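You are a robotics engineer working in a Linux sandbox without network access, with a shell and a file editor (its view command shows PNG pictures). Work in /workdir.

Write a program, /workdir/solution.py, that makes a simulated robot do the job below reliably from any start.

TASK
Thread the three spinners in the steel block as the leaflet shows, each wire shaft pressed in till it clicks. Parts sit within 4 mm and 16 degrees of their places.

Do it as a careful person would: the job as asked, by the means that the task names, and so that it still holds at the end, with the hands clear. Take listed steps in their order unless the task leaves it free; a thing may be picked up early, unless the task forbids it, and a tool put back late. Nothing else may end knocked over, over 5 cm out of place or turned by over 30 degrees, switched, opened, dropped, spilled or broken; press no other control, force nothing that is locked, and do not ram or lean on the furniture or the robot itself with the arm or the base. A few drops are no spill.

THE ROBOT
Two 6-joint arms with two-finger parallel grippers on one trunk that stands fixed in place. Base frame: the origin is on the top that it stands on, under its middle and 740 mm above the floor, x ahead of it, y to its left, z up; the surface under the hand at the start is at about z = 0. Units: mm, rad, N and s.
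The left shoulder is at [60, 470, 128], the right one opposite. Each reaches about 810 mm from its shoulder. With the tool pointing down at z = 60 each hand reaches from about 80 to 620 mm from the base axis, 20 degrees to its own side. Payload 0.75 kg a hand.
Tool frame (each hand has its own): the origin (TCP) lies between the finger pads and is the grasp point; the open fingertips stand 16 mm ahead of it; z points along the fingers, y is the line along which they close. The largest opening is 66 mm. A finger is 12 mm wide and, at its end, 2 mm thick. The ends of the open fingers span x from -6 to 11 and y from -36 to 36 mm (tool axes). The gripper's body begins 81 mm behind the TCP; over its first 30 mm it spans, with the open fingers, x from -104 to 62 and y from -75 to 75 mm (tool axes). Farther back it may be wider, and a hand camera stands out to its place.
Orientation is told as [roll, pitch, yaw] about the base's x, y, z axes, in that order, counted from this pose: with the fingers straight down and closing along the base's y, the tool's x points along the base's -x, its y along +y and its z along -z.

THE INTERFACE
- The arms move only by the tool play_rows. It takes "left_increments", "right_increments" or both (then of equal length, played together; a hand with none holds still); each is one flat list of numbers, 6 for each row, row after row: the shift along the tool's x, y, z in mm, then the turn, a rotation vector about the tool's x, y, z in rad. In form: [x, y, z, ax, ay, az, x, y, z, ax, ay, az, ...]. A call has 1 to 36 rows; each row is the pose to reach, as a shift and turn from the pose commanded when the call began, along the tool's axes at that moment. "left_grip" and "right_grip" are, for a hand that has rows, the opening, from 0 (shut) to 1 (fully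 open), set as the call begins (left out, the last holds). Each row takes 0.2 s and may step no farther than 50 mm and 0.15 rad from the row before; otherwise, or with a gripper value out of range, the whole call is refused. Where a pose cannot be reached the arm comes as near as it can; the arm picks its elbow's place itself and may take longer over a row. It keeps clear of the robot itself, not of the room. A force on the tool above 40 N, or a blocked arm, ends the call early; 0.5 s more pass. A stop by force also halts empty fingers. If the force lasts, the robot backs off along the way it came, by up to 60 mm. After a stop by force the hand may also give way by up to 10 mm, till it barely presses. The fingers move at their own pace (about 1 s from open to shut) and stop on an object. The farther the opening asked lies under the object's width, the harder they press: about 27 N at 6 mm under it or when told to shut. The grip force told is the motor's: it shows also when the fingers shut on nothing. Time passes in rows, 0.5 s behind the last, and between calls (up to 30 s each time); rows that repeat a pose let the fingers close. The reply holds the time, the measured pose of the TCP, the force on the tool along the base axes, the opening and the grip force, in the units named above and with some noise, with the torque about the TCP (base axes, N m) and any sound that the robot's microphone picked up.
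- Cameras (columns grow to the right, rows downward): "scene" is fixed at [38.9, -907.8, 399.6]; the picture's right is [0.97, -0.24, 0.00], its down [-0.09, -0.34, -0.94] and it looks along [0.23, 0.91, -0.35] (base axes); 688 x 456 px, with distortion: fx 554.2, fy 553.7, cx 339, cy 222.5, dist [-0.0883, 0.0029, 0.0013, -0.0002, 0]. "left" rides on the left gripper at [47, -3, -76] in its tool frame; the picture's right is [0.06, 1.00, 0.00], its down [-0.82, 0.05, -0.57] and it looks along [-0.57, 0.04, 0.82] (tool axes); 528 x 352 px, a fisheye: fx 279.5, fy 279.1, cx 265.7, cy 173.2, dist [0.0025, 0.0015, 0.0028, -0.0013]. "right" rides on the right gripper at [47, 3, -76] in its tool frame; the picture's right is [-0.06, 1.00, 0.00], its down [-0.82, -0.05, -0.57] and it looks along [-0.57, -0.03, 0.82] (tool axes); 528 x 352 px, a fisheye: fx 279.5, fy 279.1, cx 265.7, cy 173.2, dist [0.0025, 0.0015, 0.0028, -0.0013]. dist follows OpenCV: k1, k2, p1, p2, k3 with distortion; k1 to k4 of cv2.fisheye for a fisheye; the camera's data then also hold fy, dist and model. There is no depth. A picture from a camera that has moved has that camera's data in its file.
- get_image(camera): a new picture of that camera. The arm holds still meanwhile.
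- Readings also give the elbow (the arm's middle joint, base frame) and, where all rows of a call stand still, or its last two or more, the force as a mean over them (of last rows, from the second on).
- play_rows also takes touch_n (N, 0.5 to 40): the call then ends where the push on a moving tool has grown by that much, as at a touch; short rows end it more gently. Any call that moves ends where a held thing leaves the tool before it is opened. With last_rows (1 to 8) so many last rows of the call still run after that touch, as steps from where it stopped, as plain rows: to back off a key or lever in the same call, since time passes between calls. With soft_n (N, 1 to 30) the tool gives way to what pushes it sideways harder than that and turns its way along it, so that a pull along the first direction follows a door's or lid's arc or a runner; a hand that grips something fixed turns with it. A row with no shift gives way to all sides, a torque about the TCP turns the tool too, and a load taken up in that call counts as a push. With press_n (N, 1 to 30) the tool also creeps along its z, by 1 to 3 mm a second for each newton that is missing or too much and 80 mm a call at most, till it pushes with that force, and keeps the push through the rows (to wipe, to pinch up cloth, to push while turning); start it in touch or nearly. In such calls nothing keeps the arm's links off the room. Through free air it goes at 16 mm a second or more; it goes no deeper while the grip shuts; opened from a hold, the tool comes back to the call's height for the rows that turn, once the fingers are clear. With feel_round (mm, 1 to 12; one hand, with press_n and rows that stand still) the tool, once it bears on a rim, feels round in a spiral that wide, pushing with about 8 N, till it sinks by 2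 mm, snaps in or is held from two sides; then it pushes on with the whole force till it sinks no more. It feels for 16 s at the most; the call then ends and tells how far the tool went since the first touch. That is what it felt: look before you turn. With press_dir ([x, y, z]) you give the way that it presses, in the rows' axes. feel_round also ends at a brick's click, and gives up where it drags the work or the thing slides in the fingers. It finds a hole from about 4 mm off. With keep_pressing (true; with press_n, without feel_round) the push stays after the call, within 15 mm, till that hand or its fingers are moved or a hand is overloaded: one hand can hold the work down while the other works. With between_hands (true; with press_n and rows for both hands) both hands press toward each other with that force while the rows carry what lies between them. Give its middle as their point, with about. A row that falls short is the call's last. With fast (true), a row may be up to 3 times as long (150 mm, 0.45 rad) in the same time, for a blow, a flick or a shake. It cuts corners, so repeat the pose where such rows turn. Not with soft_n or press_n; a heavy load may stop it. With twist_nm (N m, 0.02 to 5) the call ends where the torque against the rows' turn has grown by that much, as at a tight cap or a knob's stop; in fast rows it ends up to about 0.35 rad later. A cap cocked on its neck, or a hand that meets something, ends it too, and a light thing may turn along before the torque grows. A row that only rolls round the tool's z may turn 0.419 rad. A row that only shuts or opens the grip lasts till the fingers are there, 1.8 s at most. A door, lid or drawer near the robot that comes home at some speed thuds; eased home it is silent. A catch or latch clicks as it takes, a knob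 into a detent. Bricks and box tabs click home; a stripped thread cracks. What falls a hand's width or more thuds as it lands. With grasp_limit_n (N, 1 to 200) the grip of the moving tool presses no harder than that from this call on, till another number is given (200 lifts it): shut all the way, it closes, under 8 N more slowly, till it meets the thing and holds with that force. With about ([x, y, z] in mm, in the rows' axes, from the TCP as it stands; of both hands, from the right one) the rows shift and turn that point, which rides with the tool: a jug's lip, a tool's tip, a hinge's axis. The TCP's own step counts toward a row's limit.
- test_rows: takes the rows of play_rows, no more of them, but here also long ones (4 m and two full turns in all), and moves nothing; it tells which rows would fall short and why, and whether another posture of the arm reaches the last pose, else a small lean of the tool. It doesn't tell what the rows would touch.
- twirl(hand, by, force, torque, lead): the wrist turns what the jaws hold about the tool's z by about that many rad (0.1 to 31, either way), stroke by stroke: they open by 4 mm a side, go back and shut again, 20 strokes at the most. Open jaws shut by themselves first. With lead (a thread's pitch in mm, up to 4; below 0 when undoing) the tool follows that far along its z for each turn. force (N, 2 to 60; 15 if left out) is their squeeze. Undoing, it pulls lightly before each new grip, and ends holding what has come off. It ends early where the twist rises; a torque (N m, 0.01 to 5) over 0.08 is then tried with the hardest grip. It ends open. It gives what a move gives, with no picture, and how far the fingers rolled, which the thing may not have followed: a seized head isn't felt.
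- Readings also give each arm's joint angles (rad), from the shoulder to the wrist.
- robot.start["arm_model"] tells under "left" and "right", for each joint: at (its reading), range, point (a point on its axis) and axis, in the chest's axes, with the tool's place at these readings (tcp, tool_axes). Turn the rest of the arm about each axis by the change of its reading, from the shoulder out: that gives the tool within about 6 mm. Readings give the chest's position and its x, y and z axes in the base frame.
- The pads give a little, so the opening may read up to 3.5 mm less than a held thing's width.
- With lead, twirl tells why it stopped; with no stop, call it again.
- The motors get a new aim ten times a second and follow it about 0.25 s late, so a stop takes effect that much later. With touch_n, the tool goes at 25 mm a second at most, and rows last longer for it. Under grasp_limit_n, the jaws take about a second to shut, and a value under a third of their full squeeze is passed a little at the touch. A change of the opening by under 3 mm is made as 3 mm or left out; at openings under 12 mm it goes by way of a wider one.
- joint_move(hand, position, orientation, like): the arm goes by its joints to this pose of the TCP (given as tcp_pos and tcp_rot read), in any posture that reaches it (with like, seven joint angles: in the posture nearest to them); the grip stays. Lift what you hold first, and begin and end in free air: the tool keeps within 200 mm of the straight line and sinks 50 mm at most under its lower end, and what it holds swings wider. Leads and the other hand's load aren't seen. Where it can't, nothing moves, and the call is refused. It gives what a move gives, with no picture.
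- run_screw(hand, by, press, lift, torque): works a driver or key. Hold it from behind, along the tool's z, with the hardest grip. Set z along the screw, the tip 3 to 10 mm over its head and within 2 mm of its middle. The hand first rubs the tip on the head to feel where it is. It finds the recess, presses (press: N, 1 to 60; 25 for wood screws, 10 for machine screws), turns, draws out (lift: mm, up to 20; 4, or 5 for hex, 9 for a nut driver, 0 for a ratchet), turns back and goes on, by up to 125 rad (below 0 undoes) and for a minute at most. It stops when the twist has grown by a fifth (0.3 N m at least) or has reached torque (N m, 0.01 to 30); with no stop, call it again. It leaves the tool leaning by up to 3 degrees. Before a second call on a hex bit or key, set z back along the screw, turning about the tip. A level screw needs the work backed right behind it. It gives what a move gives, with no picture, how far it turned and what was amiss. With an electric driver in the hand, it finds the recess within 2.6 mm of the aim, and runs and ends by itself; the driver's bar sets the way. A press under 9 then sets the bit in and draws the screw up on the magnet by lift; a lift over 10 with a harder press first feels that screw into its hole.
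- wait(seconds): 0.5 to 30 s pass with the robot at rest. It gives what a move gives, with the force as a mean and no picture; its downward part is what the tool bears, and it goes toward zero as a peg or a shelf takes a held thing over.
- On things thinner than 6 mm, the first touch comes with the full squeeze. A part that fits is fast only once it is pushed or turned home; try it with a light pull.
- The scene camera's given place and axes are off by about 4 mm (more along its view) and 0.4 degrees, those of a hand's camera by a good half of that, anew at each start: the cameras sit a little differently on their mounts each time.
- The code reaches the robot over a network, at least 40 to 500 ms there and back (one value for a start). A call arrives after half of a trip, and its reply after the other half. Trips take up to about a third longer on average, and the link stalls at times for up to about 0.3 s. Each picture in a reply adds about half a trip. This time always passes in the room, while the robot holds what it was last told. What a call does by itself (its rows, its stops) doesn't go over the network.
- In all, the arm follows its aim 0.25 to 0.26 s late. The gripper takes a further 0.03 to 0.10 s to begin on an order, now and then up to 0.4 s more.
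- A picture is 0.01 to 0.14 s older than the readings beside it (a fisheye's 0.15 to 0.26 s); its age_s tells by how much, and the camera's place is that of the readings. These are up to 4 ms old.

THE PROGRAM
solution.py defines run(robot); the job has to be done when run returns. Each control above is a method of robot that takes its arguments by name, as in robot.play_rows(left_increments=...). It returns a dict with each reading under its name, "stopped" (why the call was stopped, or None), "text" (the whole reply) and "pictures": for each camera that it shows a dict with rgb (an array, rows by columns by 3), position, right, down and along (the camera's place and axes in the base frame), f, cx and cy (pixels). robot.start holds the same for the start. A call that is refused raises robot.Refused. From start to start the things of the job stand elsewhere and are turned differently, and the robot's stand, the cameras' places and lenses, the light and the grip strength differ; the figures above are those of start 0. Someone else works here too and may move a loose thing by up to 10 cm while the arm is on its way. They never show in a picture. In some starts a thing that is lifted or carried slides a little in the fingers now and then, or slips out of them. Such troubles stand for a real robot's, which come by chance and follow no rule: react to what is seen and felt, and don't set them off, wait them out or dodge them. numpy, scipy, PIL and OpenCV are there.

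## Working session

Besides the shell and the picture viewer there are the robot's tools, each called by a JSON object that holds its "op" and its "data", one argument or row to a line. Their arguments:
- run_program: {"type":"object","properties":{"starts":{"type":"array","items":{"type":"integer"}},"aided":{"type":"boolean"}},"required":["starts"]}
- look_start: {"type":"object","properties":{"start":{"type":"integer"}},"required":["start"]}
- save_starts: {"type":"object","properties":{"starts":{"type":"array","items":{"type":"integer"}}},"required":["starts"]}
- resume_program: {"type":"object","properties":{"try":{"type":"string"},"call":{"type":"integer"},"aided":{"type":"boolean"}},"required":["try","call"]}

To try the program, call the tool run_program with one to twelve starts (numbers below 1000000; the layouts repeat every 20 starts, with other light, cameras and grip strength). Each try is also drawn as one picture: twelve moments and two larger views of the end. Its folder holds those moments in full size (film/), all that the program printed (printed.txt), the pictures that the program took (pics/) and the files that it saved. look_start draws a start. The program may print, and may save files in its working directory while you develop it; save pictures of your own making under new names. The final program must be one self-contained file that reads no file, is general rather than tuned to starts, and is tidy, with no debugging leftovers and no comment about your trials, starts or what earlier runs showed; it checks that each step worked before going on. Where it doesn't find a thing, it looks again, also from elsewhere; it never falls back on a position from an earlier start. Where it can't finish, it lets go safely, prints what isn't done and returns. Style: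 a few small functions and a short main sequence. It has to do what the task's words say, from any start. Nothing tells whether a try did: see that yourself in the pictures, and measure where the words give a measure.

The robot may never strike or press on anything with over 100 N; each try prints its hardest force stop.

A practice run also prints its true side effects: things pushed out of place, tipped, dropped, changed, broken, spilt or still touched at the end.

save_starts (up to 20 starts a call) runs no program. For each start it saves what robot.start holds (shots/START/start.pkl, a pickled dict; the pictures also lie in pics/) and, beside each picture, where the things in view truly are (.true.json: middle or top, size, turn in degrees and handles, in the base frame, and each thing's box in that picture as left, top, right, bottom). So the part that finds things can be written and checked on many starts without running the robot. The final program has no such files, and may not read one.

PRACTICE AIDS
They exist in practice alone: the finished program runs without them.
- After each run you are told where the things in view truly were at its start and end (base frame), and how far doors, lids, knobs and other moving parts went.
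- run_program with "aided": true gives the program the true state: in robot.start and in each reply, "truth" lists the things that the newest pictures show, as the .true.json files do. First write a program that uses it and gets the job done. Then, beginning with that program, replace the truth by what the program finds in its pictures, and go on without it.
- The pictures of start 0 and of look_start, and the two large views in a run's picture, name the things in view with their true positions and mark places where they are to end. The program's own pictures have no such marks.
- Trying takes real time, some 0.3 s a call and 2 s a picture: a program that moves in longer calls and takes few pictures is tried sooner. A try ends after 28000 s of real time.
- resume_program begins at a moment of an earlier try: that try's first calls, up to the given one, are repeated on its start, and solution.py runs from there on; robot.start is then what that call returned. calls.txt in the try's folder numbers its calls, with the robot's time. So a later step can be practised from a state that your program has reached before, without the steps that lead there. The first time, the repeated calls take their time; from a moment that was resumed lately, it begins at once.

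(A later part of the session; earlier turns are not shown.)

```bash
cd /workdir && cat src/40_calib.py src/50_room.py src/58_recipe.py src/60_survey.py
```

```text
# ---------------------------------------------------------------- self-calibration

ERROR_SPREAD = np.r_[np.radians([3.0] * 6), [3.0] * 3, np.radians([0.25] * 3)]


def features(view):
    grey = cv2.cvtColor(view.rgb, cv2.COLOR_RGB2GRAY)
    grey = np.clip(grey * (190.0 / np.percentile(grey, 97)), 0, 255).astype(np.uint8)
    free = cv2.erode(view.uncovered(), np.ones((15, 15), np.uint8))
    points, marks = cv2.SIFT_create(900, contrastThreshold=0.02, enable_precise_upscale=True).detectAndCompute(
        grey, free)
    if marks is None:
        return np.zeros((0, 2)), np.zeros((0, 128), np.float32)
    return np.array([k.pt for k in points]), np.sqrt(marks / marks.sum(1, keepdims=True))


def matches(view_a, found_a, view_b, found_b):
    """Indices of features that look alike and agree with one motion of the camera."""
    (pixels_a, marks_a), (pixels_b, marks_b) = found_a, found_b
    if min(len(marks_a), len(marks_b)) < 15:
        return np.zeros((2, 0), int)
    gap = np.sqrt(np.maximum(2 - 2 * marks_a @ marks_b.T, 0))
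    best, second = np.partition(gap, 1, axis=1)[:, :2].T
    a, b = np.arange(len(gap)), gap.argmin(1)
    rays_a, rays_b = view_a.lens.rays(pixels_a), view_b.lens.rays(pixels_b[b])
    good = (gap.argmin(0)[b] == a) & (best < 0.72 * second) & (best < 0.4) & (rays_a[:, 2] > 0.3) & (rays_b[:, 2] > 0.3)
    if good.sum() < 12:
        return np.zeros((2, 0), int)
    flat_a, flat_b = (r[good, :2] / r[good, 2:] for r in (rays_a, rays_b))
    agree = cv2.findEssentialMat(flat_a, flat_b, np.eye(3), cv2.RANSAC, 0.999, 0.004)[1]
    if agree is None or agree.sum() < 12:
        return np.zeros((2, 0), int)
    return np.array([a[good], b[good]])[:, agree[:, 0] > 0]


def tracks(views):
    """Spots seen in three views or more: (view, spot) and pixel of each sighting, and the spots' rough places."""
    found = [features(v) for v in views]
    first = np.cumsum([0] + [len(f[0]) for f in found])
    links = np.hstack([matches(views[i], found[i], views[j], found[j]) + first[[i, j], None]
                       for i in range(len(views)) for j in range(i)])
    graph = sparse.coo_matrix((np.ones(links.shape[1]), tuple(links)), (first[-1], first[-1]))
    group = sparse.csgraph.connected_components(graph, directed=False)[1]
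    seen_in = np.repeat(np.arange(len(views)), np.diff(first))
    pixels = np.vstack([f[0] for f in found])
    rays = np.vstack([v.rays(f[0]) for v, f in zip(views, found)])
    origins = np.array([v.p for v in views])[seen_in]
    sightings, spots = [], []
    for g in np.flatnonzero(np.bincount(group) >= 3):
        members = np.flatnonzero(group == g)
        members = members[np.bincount(seen_in[members])[seen_in[members]] == 1]
        if len(members) < 3 or np.ptp(origins[members], axis=0).max() < 40:
            continue
        spot = crossing(origins[members], rays[members])
        if np.median((unit(spot - origins[members]) * rays[members]).sum(1)) > 0.99 and abs(spot[2] - 100) < 300:
            sightings += [(seen_in[m], len(spots), m) for m in members]
            spots.append(spot)
    view, spot, member = np.array(sightings, int).reshape(-1, 3).T
    return view, spot, pixels[member], np.array(spots)


def camera_poses(views, hands, errors):
    poses = [true_camera(v.hand, *v.read, errors[hands.index(v.hand)]) for v in views]
    return np.array([p for p, _ in poses]), np.array([R for _, R in poses])


def calibrate(hands, views):
    """Bundle adjustment of both arms' joint offsets and camera mounts. Gives the spots and the misfit in pixels."""
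    view, spot, pixels, spots = tracks(views)
    errors, spread = np.array([h.errors for h in hands]), np.tile(ERROR_SPREAD, len(hands))
    lens = views[0].lens
    for step in range(16):
        p, R = camera_poses(views, hands, errors)
        moved = [camera_poses(views, hands, errors + 1e-5 * d.reshape(errors.shape)) for d in np.eye(errors.size)]
        by_error = np.stack([np.hstack([p1 - p, rotvec(R1 @ flip(R))]) / 1e-5 for p1, R1 in moved], -1)
        arm = spots[spot] - p[view]
        local = apply(flip(R[view]), arm)
        misfit = pixels - lens.pixels(local)
        by_spot = np.stack([(lens.pixels(local + 1e-3 * d) - pixels + misfit) / 1e-3 for d in np.eye(3)], -1) @ flip(R[view])
        size = np.linalg.norm(misfit, axis=1)
        weight = (1 / 0.3 / np.sqrt(1 + (size / max(0.4, 20 * 0.6 ** step)) ** 2))[:, None, None]
        A = np.concatenate([-by_spot, np.cross(by_spot, arm[:, None])], -1) @ by_error[view] * weight
        B, r = by_spot * weight, misfit[..., None] * weight
        sums = sparse.csr_matrix((np.ones(len(spot)), (spot, np.arange(len(spot)))))
        BB, BA, Br = ((sums @ (flip(B) @ M).reshape(len(spot), -1)).reshape(len(spots), 3, -1) for M in (B, A, r))
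        BB = np.linalg.inv(BB + 1e-4 * np.eye(3))
        normal = (flip(A) @ A).sum(0) - (flip(BA) @ BB @ BA).sum(0) + np.diag(spread ** -2)
        pull = (flip(A) @ r).sum(0) - (flip(BA) @ BB @ Br).sum(0) - (errors.ravel() / spread ** 2)[:, None]
        change = np.linalg.solve(normal, pull)
        spots += (BB @ (Br - BA @ change))[..., 0]
        errors += change.reshape(errors.shape)
    for hand, e in zip(hands, errors):
        hand.errors, hand.arm.offsets = e, e[:6]
    for v in views:
        v.locate()
    return spots[np.bincount(spot, size < 1.0) >= 3], float(np.median(size))


def table_grey(views):
    """The table's colour in these pictures."""
    pixels, found = np.mgrid[4:528:8, 4:352:8].T.reshape(-1, 2), []
    for view in views:
        x, y = view.on_level(pixels, 0.0)[:, :2].T
        found.append(view.rgb[pixels[:, 1], pixels[:, 0]][(abs(x - 280) < 180) & (abs(y) < 480) & (view.uncovered()[pixels[:, 1], pixels[:, 0]] > 0)])
    colours = np.vstack(found) + 1.0
    warmth = colours[:, 0] / colours[:, 2]
    return np.median(colours[warmth < 1.1 * np.percentile(warmth, 30)], 0)


# ---------------------------------------------------------------- clearance of gripper and arm

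def highest(normals, offsets, points):
    """How far each point lies outside the farthest of some planes."""
    heights = normals.astype(points.dtype) @ points.reshape(-1, 3).T
    heights += offsets.astype(points.dtype)[:, None]
    return heights.max(0).reshape(points.shape[:-1])


class Solid:
    """A convex piece of the gripper in the tool's frame; jaw tells which way it travels on opening."""

    def __init__(self, corners, jaw=0):
        hull = ConvexHull(corners)
        self.faces, self.jaw = np.unique(hull.equations.round(6), axis=0), jaw
        self.outline = np.unique(np.linspace(corners[:, None], corners[None], 5).reshape(-1, 3), axis=0)
        self.outline = self.outline[(abs(self.outline @ self.faces[:, :3].T + self.faces[:, 3]) < 0.01).sum(1) >= 2]

    def gap(self, points, opening):
        offset = self.faces[:, 3] - self.faces[:, 1] * self.jaw * opening / 2
        return highest(self.faces[:, :3], offset, points)

    def hit(self, origin, rays, opening, margin):
        """How far along each ray this piece begins, grown by the margin; infinity where the ray misses."""
        height = self.faces[:, :3] @ (origin - [0, self.jaw * opening / 2, 0]) + self.faces[:, 3] - margin
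        slope = rays @ self.faces[:, :3].T
        at = -height / np.where(slope == 0, 1e-9, slope)
        enter, leave = np.where(slope < 0, at, 0).max(-1), np.where(slope >= 0, at, np.inf).min(-1)
        return np.where(enter < leave, enter, np.inf)

    def edges(self, opening):
        return self.outline + [0, self.jaw * opening / 2, 0]


FINGERS = [Solid(corners * [1, jaw, 1], jaw) for corners in (
    np.vstack([grid((-5, 9.5), (0, 3), 16), grid((-30, 30), (0, 40), -73)]),
    grid((-30, 30), (14, 42), (-42, -73))) for jaw in (1, -1)]
GRIPPER = FINGERS + [Solid(grid((-25, 25), (-79, 79), (-103, -72))), Solid(grid((20, 64), (-12, 12), (-96, -71))),
                     Solid(grid((-121, -35), (-25, 25), (-143, -95))), Solid(grid((-42, 40), (-40, 40), (-235, -100)))]
FOREARM_RADIUS, LOAD_RADIUS = 47.0, 3.0
# About how far the gripper moves for one rad of each joint.
LEVER = np.array([500.0, 500, 400, 200, 220, 130])


def rod(a, b, radius, spacing=5.0):
    """Balls (x, y, z, radius) along a line."""
    a, b = np.asarray(a, float), np.asarray(b, float)
    points = np.linspace(a, b, int(np.linalg.norm(b - a) / spacing) + 2)
    return np.c_[points, np.broadcast_to(radius, len(points))]


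class Slab:
    """A box in the room: its middle, its axes and half its size."""

    def __init__(self, middle, axes, half):
        self.middle, self.axes, self.half = np.asarray(middle, float), axes, np.asarray(half, float)

    def gap(self, points):
        normals = np.vstack([self.axes.T, -self.axes.T])
        return highest(normals, -normals @ self.middle - np.tile(self.half, 2), points)


class Stand:
    """The room round the foot of an arm into which the robot doesn't let its hand."""

    def __init__(self, arm):
        self.foot = arm.shoulder[:2]

    def gap(self, points):
        return np.linalg.norm(points[..., :2] - self.foot, axis=-1) - 110 + 0.55 * np.maximum(points[..., 2] - 80, 0)


WALL = Slab((0, 1085, 0), np.eye(3), (2000, 500, 2000))


class Room:
    """What one hand has to keep clear of: balls (x, y, z, radius), slabs, the table and the robot."""

    def __init__(self, hand, other, balls=(), slabs=()):
        p, _, elbow, wrist = other.arm.forward(other.joints)
        robot = [rod((0, 0, 0), (-150, 0, 500), 60, 40), rod(other.arm.shoulder, elbow, 70, 50),
                 rod(elbow, wrist, 60, 50), rod(wrist, p, 110, 50)]
        self.hand, self.balls, self.slabs = hand, np.vstack(robot + list(balls)), [WALL, Stand(hand.arm), *slabs]
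        self.sunk = 0.0

    def to_slabs(self, points):
        points = points + self.sunk * UP
        return np.min([points[..., 2]] + [s.gap(points) for s in self.slabs], 0)

    def to_balls(self, points, balls):
        return (cdist(points.reshape(-1, 3), balls[:, :3]) - balls[:, 3]).min(1, initial=99).reshape(points.shape[:-1])

    def gaps(self, q, opening, load=None):
        """For each posture: the least gap of the fingers with their load (points in the tool's frame), and of the rest."""
        if len(q) > 40:
            return np.hstack([self.gaps(part, opening, load) for part in np.array_split(q, len(q) // 40 + 1)])
        p, R, elbow, wrist = self.hand.arm.forward(q)
        near = self.balls[cdist((p + wrist) / 2, self.balls[:, :3]).min(0) < 220 + self.balls[:, 3]]
        local, radii = ((near[:, :3] - p[:, None]) @ R).astype(np.float32), near[:, 3].astype(np.float32)
        gaps = [np.minimum((solid.gap(local, opening) - radii).min(1, initial=99),
                           self.to_slabs(p[:, None] + solid.edges(opening) @ flip(R)).min(1)) for solid in GRIPPER]
        forearm = np.linspace(elbow, wrist, 9, axis=1)
        gaps.append(np.minimum(self.to_balls(forearm, self.balls[self.balls[:, 2] + self.balls[:, 3] > 60]),
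                               self.to_slabs(forearm)).min(1) - FOREARM_RADIUS)
        front = np.minimum(gaps[0], gaps[1])
        if load is not None:
            points = p[:, None] + load @ flip(R)
            front = np.minimum(front, np.minimum(self.to_balls(points, near), self.to_slabs(points)).min(1) - LOAD_RADIUS)
        return front, np.min(gaps[2:], 0)

    def room_at(self, q, opening, load=None, margin=0.02):
        """The least gap of anything on the arm; far below zero outside the arm's limits."""
        fine, gap = self.hand.arm.allows(q, margin), np.full(len(q), -99.0)
        if fine.any():
            front, rest = self.gaps(q[fine], opening, load)
            gap[fine] = np.minimum(front, rest - 4)
        return gap

    def route(self, goal, wanted):
        """Postures to pass on the way to a goal, with more room the farther they are from both ends; or None."""
        ends, opening, load = np.array([self.hand.joints, goal]), self.hand.opening, self.hand.held and self.hand.held.load()
        margin = min(self.hand.arm.to_ends(ends).min() - 0.02, 0.02)
        at_ends = self.room_at(ends, opening, load, margin)
        p, R = self.hand.arm.forward(ends)[:2]

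        def free(q):
            away = cdist(q * LEVER, ends * LEVER)
            least = np.minimum(wanted, (at_ends - 1 + 0.08 * away).min(1))
            return self.room_at(q, opening, load, margin) > np.where(away.min(1) < 150, least, np.maximum(least, 0))

        raised = [np.r_[waist, 0.0, 1.35, end[3:]] for waist in (*ends[:, 0], 0.8) for end in ends]
        above = np.vstack(raised + [self.hand.arm.inverse(p + rise * UP - back * R[..., 2], R)
                                    for rise in (0, 25, 60, 120, 200) for back in (0, 40) if rise or back])
        way = shortest_way(np.vstack([ends, above[free(above)]]), free)
        return grown_way(ends, free) if way is None else way

    def travel(self, goal):
        for wanted, step in ((22.0, 36.0), (12.0, 24.0), (6.0, 14.0), (2.5, 8.0)):
            way = self.route(goal, wanted)
            if way is not None:
                note('  narrow way', wanted) if wanted < 20 else 0  #D
                return self.hand.swing(way, step)
        note('  no way', self.hand.joints * 57.3, goal * 57.3, self.gaps(np.array([self.hand.joints, goal]), self.hand.opening, self.hand.held and self.hand.held.load()), self.hand.pose[0], self.hand.arm.forward(goal)[0])  #D
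        raise Stopped('no free way')

    def pictures_from(self, postures):
        views = []
        for q in postures:
            self.travel(q)
            views.append(self.hand.look())
        return views


def passable(a, b, free):
    return free(np.linspace(a, b, int(np.linalg.norm((b - a) * LEVER) / 12) + 3)[1:-1]).all()


def shortest_way(nodes, free, known=()):
    """The nodes after the first on the shortest free way to the second; links are checked only as they come up."""
    length, checked = cdist(nodes * LEVER, nodes * LEVER) + 30, set(known)
    while True:
        before = sparse.csgraph.dijkstra(length, indices=1, return_predecessors=True)[1]
        if before[0] < 0:
            return None
        way = [0]
        while way[-1] != 1:
            way.append(before[way[-1]])
        for a, b in zip(way, way[1:]):
            if (a, b) not in checked and not passable(nodes[a], nodes[b], free):
                length[a, b] = length[b, a] = 0
                break
            checked.add((a, b))
        else:
            return nodes[way[1:]]


def grown_way(ends, free, rounds=120):
    """A way between two postures, found by growing a tree of free steps from each till they meet; or None."""
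    rng, trees = np.random.default_rng(0), [[[end]] for end in ends]
    for k in range(rounds):
        tips = [np.array([branch[-1] for branch in tree]) for tree in trees]
        own, other = tips[k % 2], tips[1 - k % 2]
        aims = rng.choice(np.vstack(tips), 10) + rng.normal(size=(10, 6)) * rng.uniform(40, 300) / LEVER
        nearest = cdist(aims * LEVER, own * LEVER).argmin(1)
        steps = own[nearest] + unit((aims - own[nearest]) * LEVER) / LEVER * np.arange(12, 121, 12)[:, None, None]
        counts = free(steps.reshape(-1, 6)).reshape(-1, 10).cumprod(0).sum(0)
        grown = [trees[k % 2][nearest[j]] + [steps[counts[j] - 1, j]] for j in np.flatnonzero(counts)]
        trees[k % 2] += grown
        for branch in grown[:3]:
            met = trees[1 - k % 2][np.linalg.norm((other - branch[-1]) * LEVER, axis=1).argmin()]
            if passable(branch[-1], met[-1], free):
                inner = (branch + met[::-1])[::-1 if k % 2 else 1][1:-1]
                order = [0, *range(2, len(inner) + 2), 1]
                return shortest_way(np.vstack([ends, inner]), free, zip(order, order[1:]))
    return None


# ---------------------------------------------------------------- the leaflet's recipe

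SKIRTS = {colour: skirt(colour) for colour in ('purple', 'green', 'orange')}
BEADS = {colour: bead(colour) for colour in ('white', 'yellow', 'black', 'purple', 'red')}
GOLD, SILVER = blade('gold'), blade('silver')
# The leaflet's steps in their order: what goes on the wire at each label.
STEPS = [{'purple': WIRE, 'green': WIRE, 'orange': WIRE},
         SKIRTS,
         {'purple': WEIGHT, 'green': WEIGHT, 'orange': WEIGHT},
         {'purple': BEADS['white'], 'green': BEADS['yellow'], 'orange': BEADS['black']},
         {'purple': BEADS['purple'], 'green': GOLD, 'orange': GOLD},
         {'purple': SILVER, 'green': BEADS['red'], 'orange': BEADS['white']},
         {'purple': BEADS['red']}]
# The way the blades point, from the direction purple to orange.
BLADE_HEADING = np.radians(-21.0)


# ---------------------------------------------------------------- the survey of the table

SURVEY_HEIGHT = 240.0
# x, y, heading and lean (degrees) of the right hand; the left hand's poses are their mirror images.
SURVEY_POSES = [(300, -60, 60, 15), (170, -10, 10, 5), (200, -70, -30, 35), (320, -40, -90, -15), (430, -70, -70, -20),
                (430, -150, -100, 5), (430, -250, -70, -30), (330, -280, 0, 0), (440, -170, 20, 60), (180, -160, 20, 15),
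                (290, -430, 60, 25), (420, -330, 140, 15), (440, -380, 100, -15), (220, -410, 10, -5)]


def parked(hand):
    return hand.arm.inverse(np.array([260.0, -400.0 * hand.side, 280.0]), tool_axes(0.0))


def survey_postures(hand, poses):
    x, y, heading, lean = poses.T
    places = np.c_[x, y * hand.side, np.full(len(x), SURVEY_HEIGHT)]
    return hand.arm.inverse(places, tool_axes(np.radians(heading * hand.side), np.radians(lean)))


def survey(hands, variant=0):
    """Pictures of the whole table from well above the tallest things; each variant but 0 takes them from other places."""
    views, slabs = [], [Slab((300, 0, 0), np.eye(3), (300, 600, 180))]
    scatter = np.random.default_rng(variant).uniform(-1, 1, (len(SURVEY_POSES), 4)) * (45, 45, 25, 10) * (variant > 0)
    for hand, other in (hands, hands[::-1]):
        Room(hand, other, slabs=slabs).travel(parked(hand))
    for hand, other in (hands, hands[::-1]):
        room = Room(hand, other, slabs=slabs)
        plain, varied = (survey_postures(hand, poses) for poses in (np.array(SURVEY_POSES), SURVEY_POSES + scatter))
        fine = hand.arm.allows(varied) & (room.room_at(varied, hand.opening) > 22)
        views += room.pictures_from(np.where(fine[:, None], varied, plain))
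        room.travel(parked(hand))
    return views
```

```bash
cd /workdir && cat src/55_shapes.py
```

```text
# ---------------------------------------------------------------- what the things look like

# Mean and spread of log brightness, log red/green and log green/blue, with the table as the grey of 125.
MATERIALS = {
    'grey': ((-0.10, 0.00, 0.00), (0.35, 0.03, 0.035)),
    'wood': ((0.02, 0.17, 0.31), (0.28, 0.035, 0.07)),
    'white': ((0.40, 0.02, 0.03), (0.18, 0.03, 0.045)),
    'black': ((-0.90, 0.07, 0.09), (0.32, 0.07, 0.11)),
    'brass': ((-0.32, 0.25, 0.77), (0.38, 0.06, 0.17)),
    'purple': ((-0.45, 0.30, -0.57), (0.40, 0.08, 0.17)),
    'green': ((-0.64, -0.28, 0.90), (0.42, 0.11, 0.25)),
    'orange': ((-0.66, 0.66, 0.68), (0.42, 0.11, 0.22)),
    'red': ((-0.50, 0.93, 0.14), (0.32, 0.19, 0.10)),
    'yellow': ((-0.06, 0.14, 1.05), (0.25, 0.035, 0.22)),
}


def colour_features(rgb):
    red, green, blue = np.moveaxis(np.log((rgb + 8.0) / 133), -1, 0)
    return np.stack([(red + green + blue) / 3, red - green, green - blue], -1)


def belief_tables():
    """For each material, how sure a colour (in steps of 4) is to be of it."""
    grid = colour_features(np.mgrid[2:256:4, 2:256:4, 2:256:4].reshape(3, -1).T)
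    odds = {name: (1 + (((grid - mean) / spread) ** 2).sum(1) / 8) ** -5.5 / np.prod(spread)
            for name, (mean, spread) in MATERIALS.items()}
    total = sum(odds.values())
    tables = {name: (o / total).astype(np.float32) for name, o in odds.items()}
    tables['steel'] = tables['grey'] + tables['white'] + 0.5 * tables['black']
    tables['silver'], tables['pearl'] = 0.3 * tables['grey'] + tables['white'], tables['white']
    return tables


BELIEF = belief_tables()
# In the shade these are as grey as the room, and only a faint edge round a smooth inside tells them.
PALE = ('silver', 'pearl')


def belief(rgb, material, shade=1.0):
    """How sure each colour is to be of a material that may be so many times darker than in the open."""
    steps = [np.clip(rgb * gain, 0, 255).astype(np.int32) >> 2 for gain in {1.0, shade ** 0.5, shade}]
    return np.max([BELIEF[material][(s[..., 0] << 12) + (s[..., 1] << 6) + s[..., 2]] for s in steps], 0)


class Piece:
    """A convex piece of a thing, and at how many spots its outline is looked for.

    A piece that faces one way is a mark on the surface; one of two points is a thin line.
    """

    def __init__(self, points, material, spots, weight=1.0, faces=None):
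        self.points, self.material, self.spots = np.asarray(points, float), material, spots
        self.weight, self.faces = weight, faces
        self.hull = ConvexHull(self.points) if faces is None and len(points) > 2 else None

    def skin(self):
        """Small balls all over its surface."""
        if len(self.points) == 2:
            return rod(*self.points, 1.0, 3.0)
        corners = self.points[self.hull.simplices]
        points = np.linspace(corners, np.roll(corners, 1, 1), 12).reshape(-1, 3)
        points = points[np.unique(points // 4.5, axis=0, return_index=True)[1]]
        return np.c_[points, np.full(len(points), 0.5)]


def lathe(*profile):
    """Points of a body that is round about z, from (radius, height) pairs."""
    angle = np.arange(24) * np.pi / 12
    return np.vstack([np.c_[r * np.cos(angle + k / 8), r * np.sin(angle + k / 8), np.full(24, z)]
                      for k, (r, z) in enumerate(profile)])


def holes(height):
    return [Piece(lathe((2.0, z)), 'hole', 10, 0.5, faces) for z, faces in ((height - 0.5, UP), (0.5, -UP))]


def spoon():
    """Points of the blade's egg-shaped lens; it hangs toward +x."""
    ring, angle = np.repeat([1.0, 0.75, -0.75], 40), np.tile(np.arange(40) * np.pi / 20, 3)
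    along, across = abs(ring) * np.cos(angle), abs(ring) * np.sin(angle)
    flat = np.c_[1.8 * np.sign(ring) * np.sqrt(1 - ring ** 2), 16.05 * across * (1 + 0.21 * along), -22.9 * (1 + along)]
    return flat @ about(1, -0.39).T + [8.87, 0, 8.3]


class Shape:
    """A kind of thing: its pieces in its own frame, whose z runs up the hole from the lower mouth."""

    def __init__(self, kind, colour, pieces):
        self.kind, self.colour, self.pieces = kind, colour, pieces
        self.points = np.vstack([piece.points for piece in pieces])
        self.middle = (pieces[0].points.min(0) + pieces[0].points.max(0)) / 2
        self.sure_score = 0.36 if pieces[0].material in PALE else 0.125 if kind == 'wire' else 0.25
        self.balls = np.vstack([np.zeros((0, 4))] + [piece.skin() for piece in pieces if piece.faces is None])

    def __str__(self):
        return f'{self.colour} {self.kind}'


def bead(colour):
    height, material = np.linspace(-6, 6, 11), 'pearl' if colour == 'white' else colour
    return Shape('bead', colour, [Piece(lathe(*zip(np.sqrt(6.6 ** 2 - height ** 2), height + 6)), material, 32)] + holes(12))


def skirt(colour):
    return Shape('skirt', colour, [Piece(lathe((15.4, 2.3), (15.1, 11), (12.2, 23), (7.9, 34)), colour, 48, 0.2),
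                                   Piece(lathe((7.35, 34), (7.35, 46.5), (6.4, 48)), colour, 32)] + holes(48)[:1])


def blade(colour):
    return Shape('blade', colour, [Piece(spoon(), 'brass' if colour == 'gold' else 'silver', 60),
                                   Piece(lathe((3.9, 0), (3.9, 11.8)), 'brass', 28)] + holes(11.8))


WEIGHT = Shape('weight', 'brass', [Piece(lathe((5.6, 0), (6.55, 2), (6.8, 6), (6.75, 12.5), (5.9, 19.4), (3.7, 25.3)), 'brass', 44)] + holes(25.3))
WIRE_TIP, EYE_END = 141.0, -17.0
WIRE = Shape('wire', 'steel', [Piece(lathe((3.6, 0), (3.6, 39.5)), 'steel', 40, 0.5), Piece(lathe((6, -3), (6, 0)), 'brass', 24),
                               Piece(lathe((3.9, 39.5), (1.3, 43.5)), 'brass', 16),
                               Piece([(0, 0, 46), (0, 0, WIRE_TIP)], 'steel', 30)])


# ---------------------------------------------------------------- fitting a shape's outline to pictures

FAN = np.stack([f(np.arange(48) * np.pi / 24) for f in (np.cos, np.sin)], 1)
# How far (pixels) each round of a fit to close pictures looks for the edges.
CLOSE_BLURS = (8, 6, 4, 3, 2, 1.5, 1, 1)


def outline(shape, eyes):
    """Spots on a shape's outline as seen from these eyes (in its frame), their outward normals and their weights."""
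    ahead = unit(unit(shape.points - eyes[:, None]).mean(1))
    aside = unit(np.cross(ahead, [0.31, 0.52, 0.8]))
    fan = FAN @ np.stack([aside, np.cross(ahead, aside)], 1)
    each = np.arange(len(eyes))[:, None]

    def flat(points):
        rays = points - eyes[:, None]
        return rays / np.maximum(rays @ ahead[..., None], 1.0)

    spots, normals, limits = [], [], []
    for piece in shape.pieces:
        reach = flat(piece.points) @ flip(fan)
        corners = piece.points[reach.argmax(1)]
        sides = np.roll(corners, -1, 1) - corners
        length = np.linalg.norm(flat(corners + sides) - flat(corners), axis=-1) + 1e-12
        ends = length.cumsum(1)
        at = (np.arange(piece.spots) + 0.5) / piece.spots * ends[:, -1:]
        k = (at[..., None] > ends[:, None]).sum(-1)
        spots.append(corners[each, k] + sides[each, k] * (1 - (ends[each, k] - at) / length[each, k])[..., None])
        normals.append(unit(np.cross(sides[each, k], spots[-1] - eyes[:, None])))
        limits.append(reach.max(1)[:, None] + 0.002)
    weights = []
    for piece, on_piece in zip(shape.pieces, spots):
        reach = flat(on_piece) @ flip(fan)
        weight = np.full(on_piece.shape[:2], piece.weight)
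        if piece.faces is not None:
            weight *= unit(eyes[:, None] - on_piece) @ piece.faces > 0.3
        for other, limit in zip(shape.pieces, limits):
            if other is not piece and other.hull:
                if piece.faces is None or not np.isclose(other.points[:, 2], piece.points[0, 2], atol=0.6).any():
                    weight *= ~(reach < limit).all(-1)
        weights.append(weight)
    return np.concatenate(spots, 1), np.concatenate(normals, 1), np.concatenate(weights, 1)


def edge_signs(piece, colours, shade):
    """How much each step (of 0.6 pixels) along the normals looks like this piece's outline, from 0 to 1."""
    bright = colours[..., 4:-4, :].mean(-1) + 30
    if len(piece.points) == 2:
        colours = ndimage.uniform_filter1d(colours, 3, axis=1)
        left, right = (colours[..., 4:-4, :] - colours[..., s, :] for s in (slice(None, -8), slice(8, None)))
        ridge = np.sqrt(np.maximum((left * right).sum(-1), 0)) / bright
        return ridge ** 2 / (ridge ** 2 + 0.15 ** 2)
    change = colours[..., 5:-3, :] - colours[..., 3:-5, :]
    if piece.material == 'hole':
        edge = np.maximum(change.mean(-1), 0) / bright
        return edge ** 2 / (edge ** 2 + 0.15 ** 2)
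    edge, pale = np.linalg.norm(change, axis=-1) / bright, piece.material in PALE
    own = belief(colours, 'steel' if pale else piece.material, shade)
    inside, outside = (own[..., :-8] + own[..., 2:-6]) / 2, 0 if pale else (own[..., 8:] + own[..., 6:-2]) / 2
    return edge ** 2 / (edge ** 2 + (0.08 if pale else 0.15) ** 2) * (0.12 + 0.88 * inside) * (1 - 0.7 * outside)


def read_outline(shape, p, R, views, blur, grown, pivot):
    """For each spot of the outline: pose lever, how far out the edge seems (pixels), its trust, its weight, its match."""
    eyes = (np.array([v.p for v in views]) - p) @ R
    spots, normals, weights = outline(shape, eyes)
    pixel = np.linalg.norm(spots - eyes[:, None], axis=-1, keepdims=True) / 280
    reach = int(blur * 2.4 / 0.6) + 1
    steps = 0.6 * np.arange(-reach - 4, reach + 5)
    colours, seen = [], []
    for view, at, out in zip(views, p + spots @ R.T, normals * pixel @ R.T):
        start = view.pixels(at)
        where = (start[:, None] + (steps + grown)[:, None] * (view.pixels(at + out) - start)[:, None]).astype(np.float32)
        colours.append(cv2.remap(view.balanced(), where[..., 0], where[..., 1], cv2.INTER_LINEAR))
        seen.append(cv2.remap(view.uncovered(), where[..., 0], where[..., 1], cv2.INTER_NEAREST))
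    colours, seen, steps = np.array(colours, np.float32), np.array(seen, bool), steps[4:-4]
    parts = np.split(colours, np.cumsum([piece.spots for piece in shape.pieces])[:-1], 1)
    signs = np.concatenate([edge_signs(*pair, views[0].shade) for pair in zip(shape.pieces, parts)], 1) * seen[..., 4:-4]
    weights = weights * seen[..., reach + 2:reach + 7].all(-1)
    odds = signs ** 2 * np.exp(-0.5 * (steps / blur) ** 2) + 1e-9
    total = odds.sum(-1)
    mean = odds @ steps / total
    sharp = np.clip(1 - (odds @ steps ** 2 / total - mean ** 2) / blur ** 2, 0.4, 1)
    levers = np.concatenate([normals, np.cross(spots - pivot, normals)], -1) / pixel
    match = signs[..., reach - 1:reach + 2].max(-1)
    return levers, mean / sharp, sharp * total / (total + 0.03 * blur), weights, match


class Sighting:
    """A shape's pose, with how well it matches the pictures and how well they pin it down."""

    def __init__(self, shape, p, R):
        self.shape, self.p, self.R = shape, np.array(p, float), np.array(R, float)
        self.match, self.score, self.spread = 0.0, 0.0, np.full(6, np.inf)

    def at(self, local):
        return self.p + np.asarray(local, float) @ self.R.T

    def depth_of(self, points):
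        """How far inside the thing each point lies; below zero outside."""
        local = np.c_[(points - self.p) @ self.R, np.ones(len(points))]
        return np.max([-(local @ piece.hull.equations.T).max(1) for piece in self.shape.pieces if piece.hull], 0)

    def in_frame(self, p, R):
        """The same pose, told in the frame (p, R)."""
        return Sighting(self.shape, (self.p - p) @ R, R.T @ self.R)

    def from_frame(self, p, R):
        return Sighting(self.shape, p + R @ self.p, R @ self.R)

    @property
    def balls(self):
        return np.c_[self.at(self.shape.balls[:, :3]), self.shape.balls[:, 3]]

    @property
    def middle(self):
        return self.at(self.shape.middle)

    @property
    def axis(self):
        return self.R[:, 2]

    @property
    def heading(self):
        return np.arctan2(self.R[1, 0], self.R[0, 0])


def fit(guess, views, shift=8.0, swivel=0.4, blurs=(4, 3, 2, 1.5, 1, 1, 1), axes=np.eye(3), pivot=None):
    """The pose near a guess at which the outline meets the edges in the pictures.

    shift and swivel tell how far off the guess may be, along and about the given axes through the pivot.
    """
    shape, pivot = guess.shape, guess.shape.middle if pivot is None else pivot
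    place, R, grown, own = guess.at(pivot), guess.R, 0.0, guess.R.T @ axes
    prior = block_diag(*(own / np.square(leeway) @ own.T for leeway in (shift, swivel)), 0.3 ** -2)
    for blur in blurs:
        levers, offsets, trust, weights, match = read_outline(shape, place - R @ pivot, R, views, blur, grown, pivot)
        levers = np.concatenate([levers, np.ones_like(levers[..., :1])], -1).reshape(-1, 7)
        weighted = levers.T * (trust * weights).ravel() / blur ** 2
        normal = weighted @ levers + prior
        moved = np.r_[(place - guess.at(pivot)) @ guess.R, rotvec(guess.R.T @ R), grown]
        step = np.linalg.solve(normal, weighted @ offsets.ravel() - prior @ moved)
        place, R, grown = place + R @ step[:3], R @ turn(step[3:6]), grown + step[6]
    found = Sighting(shape, place - R @ pivot, R)
    found.match = (match * weights).sum() / (weights.sum() + 2)
    found.spread = np.sqrt(np.diag(np.linalg.inv(normal)))[:6]
    return found


def share_of(material, points, views, shade=1.0):
    """The share of these points (a set for each picture) that show this material."""
    beliefs = []
    for view, own in zip(views, points):
        where = view.pixels(own)[None].astype(np.float32)
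        clear = cv2.remap(view.uncovered(), where, None, cv2.INTER_NEAREST) > 0
        beliefs.extend(belief(cv2.remap(view.balanced(), where, None, cv2.INTER_LINEAR)[clear], material, shade))
    return (np.sum(beliefs) + 0.3) / (len(beliefs) + 1)


def smoothness(seen, rims, views):
    """The share of the spokes of a sighting's main piece along which the brightness changes only gently."""
    middle, gentle = seen.shape.pieces[0].points.mean(0), []
    for view, rim in zip(views, rims):
        where = view.pixels(seen.at(middle + np.linspace(0.1, 0.8, 15)[:, None, None] * (rim - middle))).astype(np.float32)
        steps = abs(np.diff(np.log(cv2.remap(view.balanced(), where, None, cv2.INTER_LINEAR).mean(-1) + 30), axis=0))
        clear = cv2.remap(view.uncovered(), where, None, cv2.INTER_NEAREST).all(0)
        gentle.extend(np.exp(-(steps.max(0) / 0.09) ** 2)[clear])
    return (np.sum(gentle) + 0.5) / (len(gentle) + 1)


def contrast(seen, views):
    """How well a sighting's pieces are filled with their colours, and what lies round the main piece is not."""
    spots, normals, weights = outline(seen.shape, (np.array([v.p for v in views]) - seen.p) @ seen.R)
    main, filled = seen.shape.pieces[0], []
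    for piece, rim in zip(seen.shape.pieces, np.split(spots, np.cumsum([p.spots for p in seen.shape.pieces]), 1)):
        if piece.hull:
            middle = piece.points.mean(0)
            inner = seen.at(middle + np.hstack([0.3 * (rim - middle), 0.7 * (rim - middle)]))
            filled.append(share_of('steel' if piece.material in PALE else piece.material, inner, views, views[0].shade))
    fill = np.prod(filled) ** (1 / len(filled))
    if seen.shape.kind == 'blade':
        sleeve_in_sight = weights[:, main.spots:main.spots + seen.shape.pieces[1].spots].mean()
        fill *= min(0.6 + 1.3 * sleeve_in_sight, 1)
    if main.material in PALE:
        return fill * smoothness(seen, spots[:, :main.spots], views)
    round_it = main.material != 'steel' and share_of(main.material, seen.at(spots + 3 * normals)[:, :main.spots], views)
    return fill * (1 - round_it)


def best_fit(guesses, views, **options):
    """Of the fits that start from these guesses, the one whose outline and colours agree best with the pictures."""
    fits = [fit(guess, views, **options) for guess in guesses]
    for seen in fits:
        seen.score = seen.match * contrast(seen, views)
    return max(fits, key=lambda s: s.score)


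def line_profile(view, points, offsets):
    """The sideways direction, and how clearly a thin line shows at these offsets (mm) beside an upright row of points."""
    aside = unit(np.cross(points[0] - view.p, UP))
    flank = max(1.1, np.linalg.norm(points[0] - view.p) / 100)
    where = [view.pixels(points[:, None] + (offsets + d)[:, None] * aside).astype(np.float32) for d in (0, -flank, flank)]
    line, left, right = (cv2.blur(cv2.remap(view.balanced(), w, None, cv2.INTER_LINEAR).astype(np.float32), (1, 7)) for w in where)
    seen = np.min([cv2.erode(cv2.remap(view.uncovered(), w, None, cv2.INTER_NEAREST), np.ones((7, 1))) for w in where], 0)
    ridge = np.sqrt(np.maximum(((line - left) * (line - right)).sum(-1), 0)) / (line.mean(-1) + 30)
    return aside, (seen * ridge / (ridge + 0.06)).sum(0) / (seen.sum(0) + 8)


def find_line(views, low, high, leeway):
    """How far an upright wire stands from where it is expected, and in how many pictures it shows there."""
    offsets, shifts = np.arange(-8, 8.01, 0.1), grid(np.arange(-5, 5.1, 0.2), np.arange(-5, 5.1, 0.2), 0)
    profiles = [line_profile(view, np.linspace(low, high, 60), offsets) for view in views]
    score = sum(np.interp(shifts @ aside, offsets, profile) for aside, profile in profiles)
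    best = shifts[np.argmax(score - 0.03 * (shifts ** 2).sum(1) / leeway ** 2)]
    normal, pull, count = np.eye(3) / leeway ** 2, np.zeros(3), 0
    for aside, profile in profiles:
        near = abs(offsets - best @ aside) < 0.9
        peak = np.maximum(profile - 0.5 * (profile[near].max() + np.median(profile)), 0) * near
        if profile[near].max() > np.median(profile) + 0.1:
            normal, pull = normal + np.outer(aside, aside) / 0.2 ** 2, pull + aside * (peak @ offsets / peak.sum()) / 0.2 ** 2
            count += 1
    return np.linalg.solve(normal, pull), count


# The tilts (degrees, about the thing's y) at which each kind comes to rest, and the headings tried for each.
RESTS = {'bead': [(0, 1)], 'weight': [(0, 1), (90, 8)], 'skirt': [(0, 1), (100, 8)], 'blade': [(-48, 10), (116, 10)],
         'wire': [(0, 1)]}


def best_views(views, point, count=7, walls=()):
    """The nearest pictures that show this point, clear of the fingers and of some slabs."""
    def shows(view):
        way = unit(view.p - point)
        return ((abs(view.pixels(point) - view.lens.centre) < [250, 162]).all() and np.isinf(view.to_fingers(-way[None], 2.0))[0]
                and all(wall.gap(point + np.arange(8, 80, 4.0)[:, None] * way).min() > 0 for wall in walls))
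    return sorted(filter(shows, views), key=lambda v: np.linalg.norm(v.p - point))[:count]


def identify(shape, point, views):
    """The best pose of a shape whose middle is near this point, however it may lie."""
    pixel = np.mean([np.linalg.norm(v.p - point) for v in views]) / 280
    coarse = np.maximum(np.array([5.0, 4.0, 3.0, 2.0]) / pixel * np.ptp(shape.pieces[0].points, axis=0).max() / 45, 2)
    poses = [about(2, 2 * np.pi * k / count) @ about(1, np.radians(tilt))
             for tilt, count in RESTS[shape.kind] for k in range(count)]
    swivel = 0.01 if shape.kind == 'bead' else 0.4
    rough = [fit(Sighting(shape, point - R @ shape.middle, R), views, swivel=swivel, blurs=[*coarse, 1.5]) for R in poses]
    tipped = abs(np.arccos(np.clip([[s.axis[2], R[2, 2]] for s, R in zip(rough, poses)], -1, 1)) @ [1, -1])
    best = np.argsort([-s.match for s in rough] / (1 + (tipped / 0.7) ** 4))[:4]
    return best_fit([rough[k] for k in best], views, swivel=swivel, blurs=(2, 2, 1.5, 1, 1, 1))


def find_on_wire(shape, seat, heights, views):
    """The best pose of a shape on the upright line through this seat, with its foot near one of these heights."""
    options = dict(shift=(1, 1, 4), swivel=(0.05, 0.05, 0.01) if shape.kind != 'blade' else (0.025, 0.025, 0.2), pivot=6 * UP)
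    guesses = [Sighting(shape, np.r_[seat[:2], z], R) for z in heights
               for R in about(2, np.radians(np.arange(0, 360, 20 if shape.kind == 'blade' else 360)))]
    rough = sorted((fit(guess, views, blurs=(7, 5, 3, 2), **options) for guess in guesses), key=lambda s: -s.match)
    return best_fit(rough[:10], views, blurs=(2, 1.5, 1, 1), **options)


def find_in_hole(seat, views):
    """The best pose of a wire that leans any way, with its eye in the hole under this seat."""
    eye = EYE_END / 2 * UP
    poses = [about(2, heading) @ about(1, tilt) for heading, tilt in grid(np.arange(16) * np.pi / 8, (0.2, 0.5, 0.8))]
    guesses = [Sighting(WIRE, seat + eye - R @ eye, R) for R in poses]
    return best_fit(guesses, views, shift=2.5, swivel=(0.2, 0.2, 0.01), pivot=eye, blurs=CLOSE_BLURS)


def hole_of(bead, views):
    """The upward direction in which the pictures show a bead's hole as a dark spot, and how clearly (up to 1)."""
    count = np.arange(1000)
    axes = about(2, 2.4 * count) @ about(1, np.arccos(count / 1000))
    ring, axes, signs, weights = FAN[::4] @ flip(axes[..., :2]), axes[..., 2], 0, 0.6
    for view in views:
        facing = axes @ unit(view.p - bead.middle)
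        mouth = bead.middle + 5.2 * np.sign(facing)[:, None] * axes
        where = view.pixels(mouth[:, None] + np.hstack([0.8 * ring, 3.0 * ring])).astype(np.float32)
        bright = np.log(cv2.remap(view.balanced().astype(np.float32), where, None, cv2.INTER_LINEAR).sum(-1) + 30)
        weight = np.clip(3 * abs(facing) - 1, 0, 1) * cv2.remap(view.uncovered(), where, None, cv2.INTER_NEAREST).all(1)
        darker = np.percentile(bright[:, 12:], 25, axis=1) - np.median(bright[:, :12], 1)
        signs, weights = signs + weight * np.tanh(darker / 0.25), weights + weight
    signs = signs / weights
    along = axes @ axes[signs.argmax()]
    axis = unit((np.maximum(signs - 0.7 * signs.max(), 1e-9) * along * (abs(along) > 0.93)) @ axes)
    return axis * np.copysign(1, axis[2]), signs.max()


def grain(view, points):
    """The fine pattern of light and dark that a picture shows at a sheet of points; nil where it is covered."""
    where = view.pixels(points).astype(np.float32)
    clear = cv2.erode(cv2.remap(view.uncovered(), where, None, cv2.INTER_NEAREST), np.ones((3, 3))).astype(np.float32)
    bright = np.log(cv2.remap(view.balanced(), where, None, cv2.INTER_LINEAR).mean(-1) + 10).astype(np.float32)
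    fine, coarse = (cv2.GaussianBlur(bright * clear, (0, 0), s) / (cv2.GaussianBlur(clear, (0, 0), s) + 1e-3) for s in (0.9, 3.5))
    return np.tanh((fine - coarse) / 0.03) * clear


def has_come_along(before, after, board, point):
    """Whether the part of a board round this point has moved with the hand from one picture to the other."""
    sheet = np.r_[point[:2], BOARD_TOP] + grid(np.arange(-75, 76, 1.5), np.arange(-75, 76, 1.5), 0).reshape(101, 101, 3)
    first = grain(before, sheet) * (Slab(board.p, board.R, (114, 104, 50)).gap(sheet) < 0)
    seconds = [grain(after, sheet + share * (after.tool_p - before.tool_p)) * (first != 0) for share in (0, 0.6, 0.8, 1)]
    alike = [(first * second).sum() / np.sqrt((first ** 2 * (second != 0)).sum() * (second ** 2).sum() + 100) for second in seconds]
    note('  along', np.array(alike) * 100)  #D
    return seconds[0].any() and max(alike[1:]) > max(alike[0], 0.1) + 0.1
```

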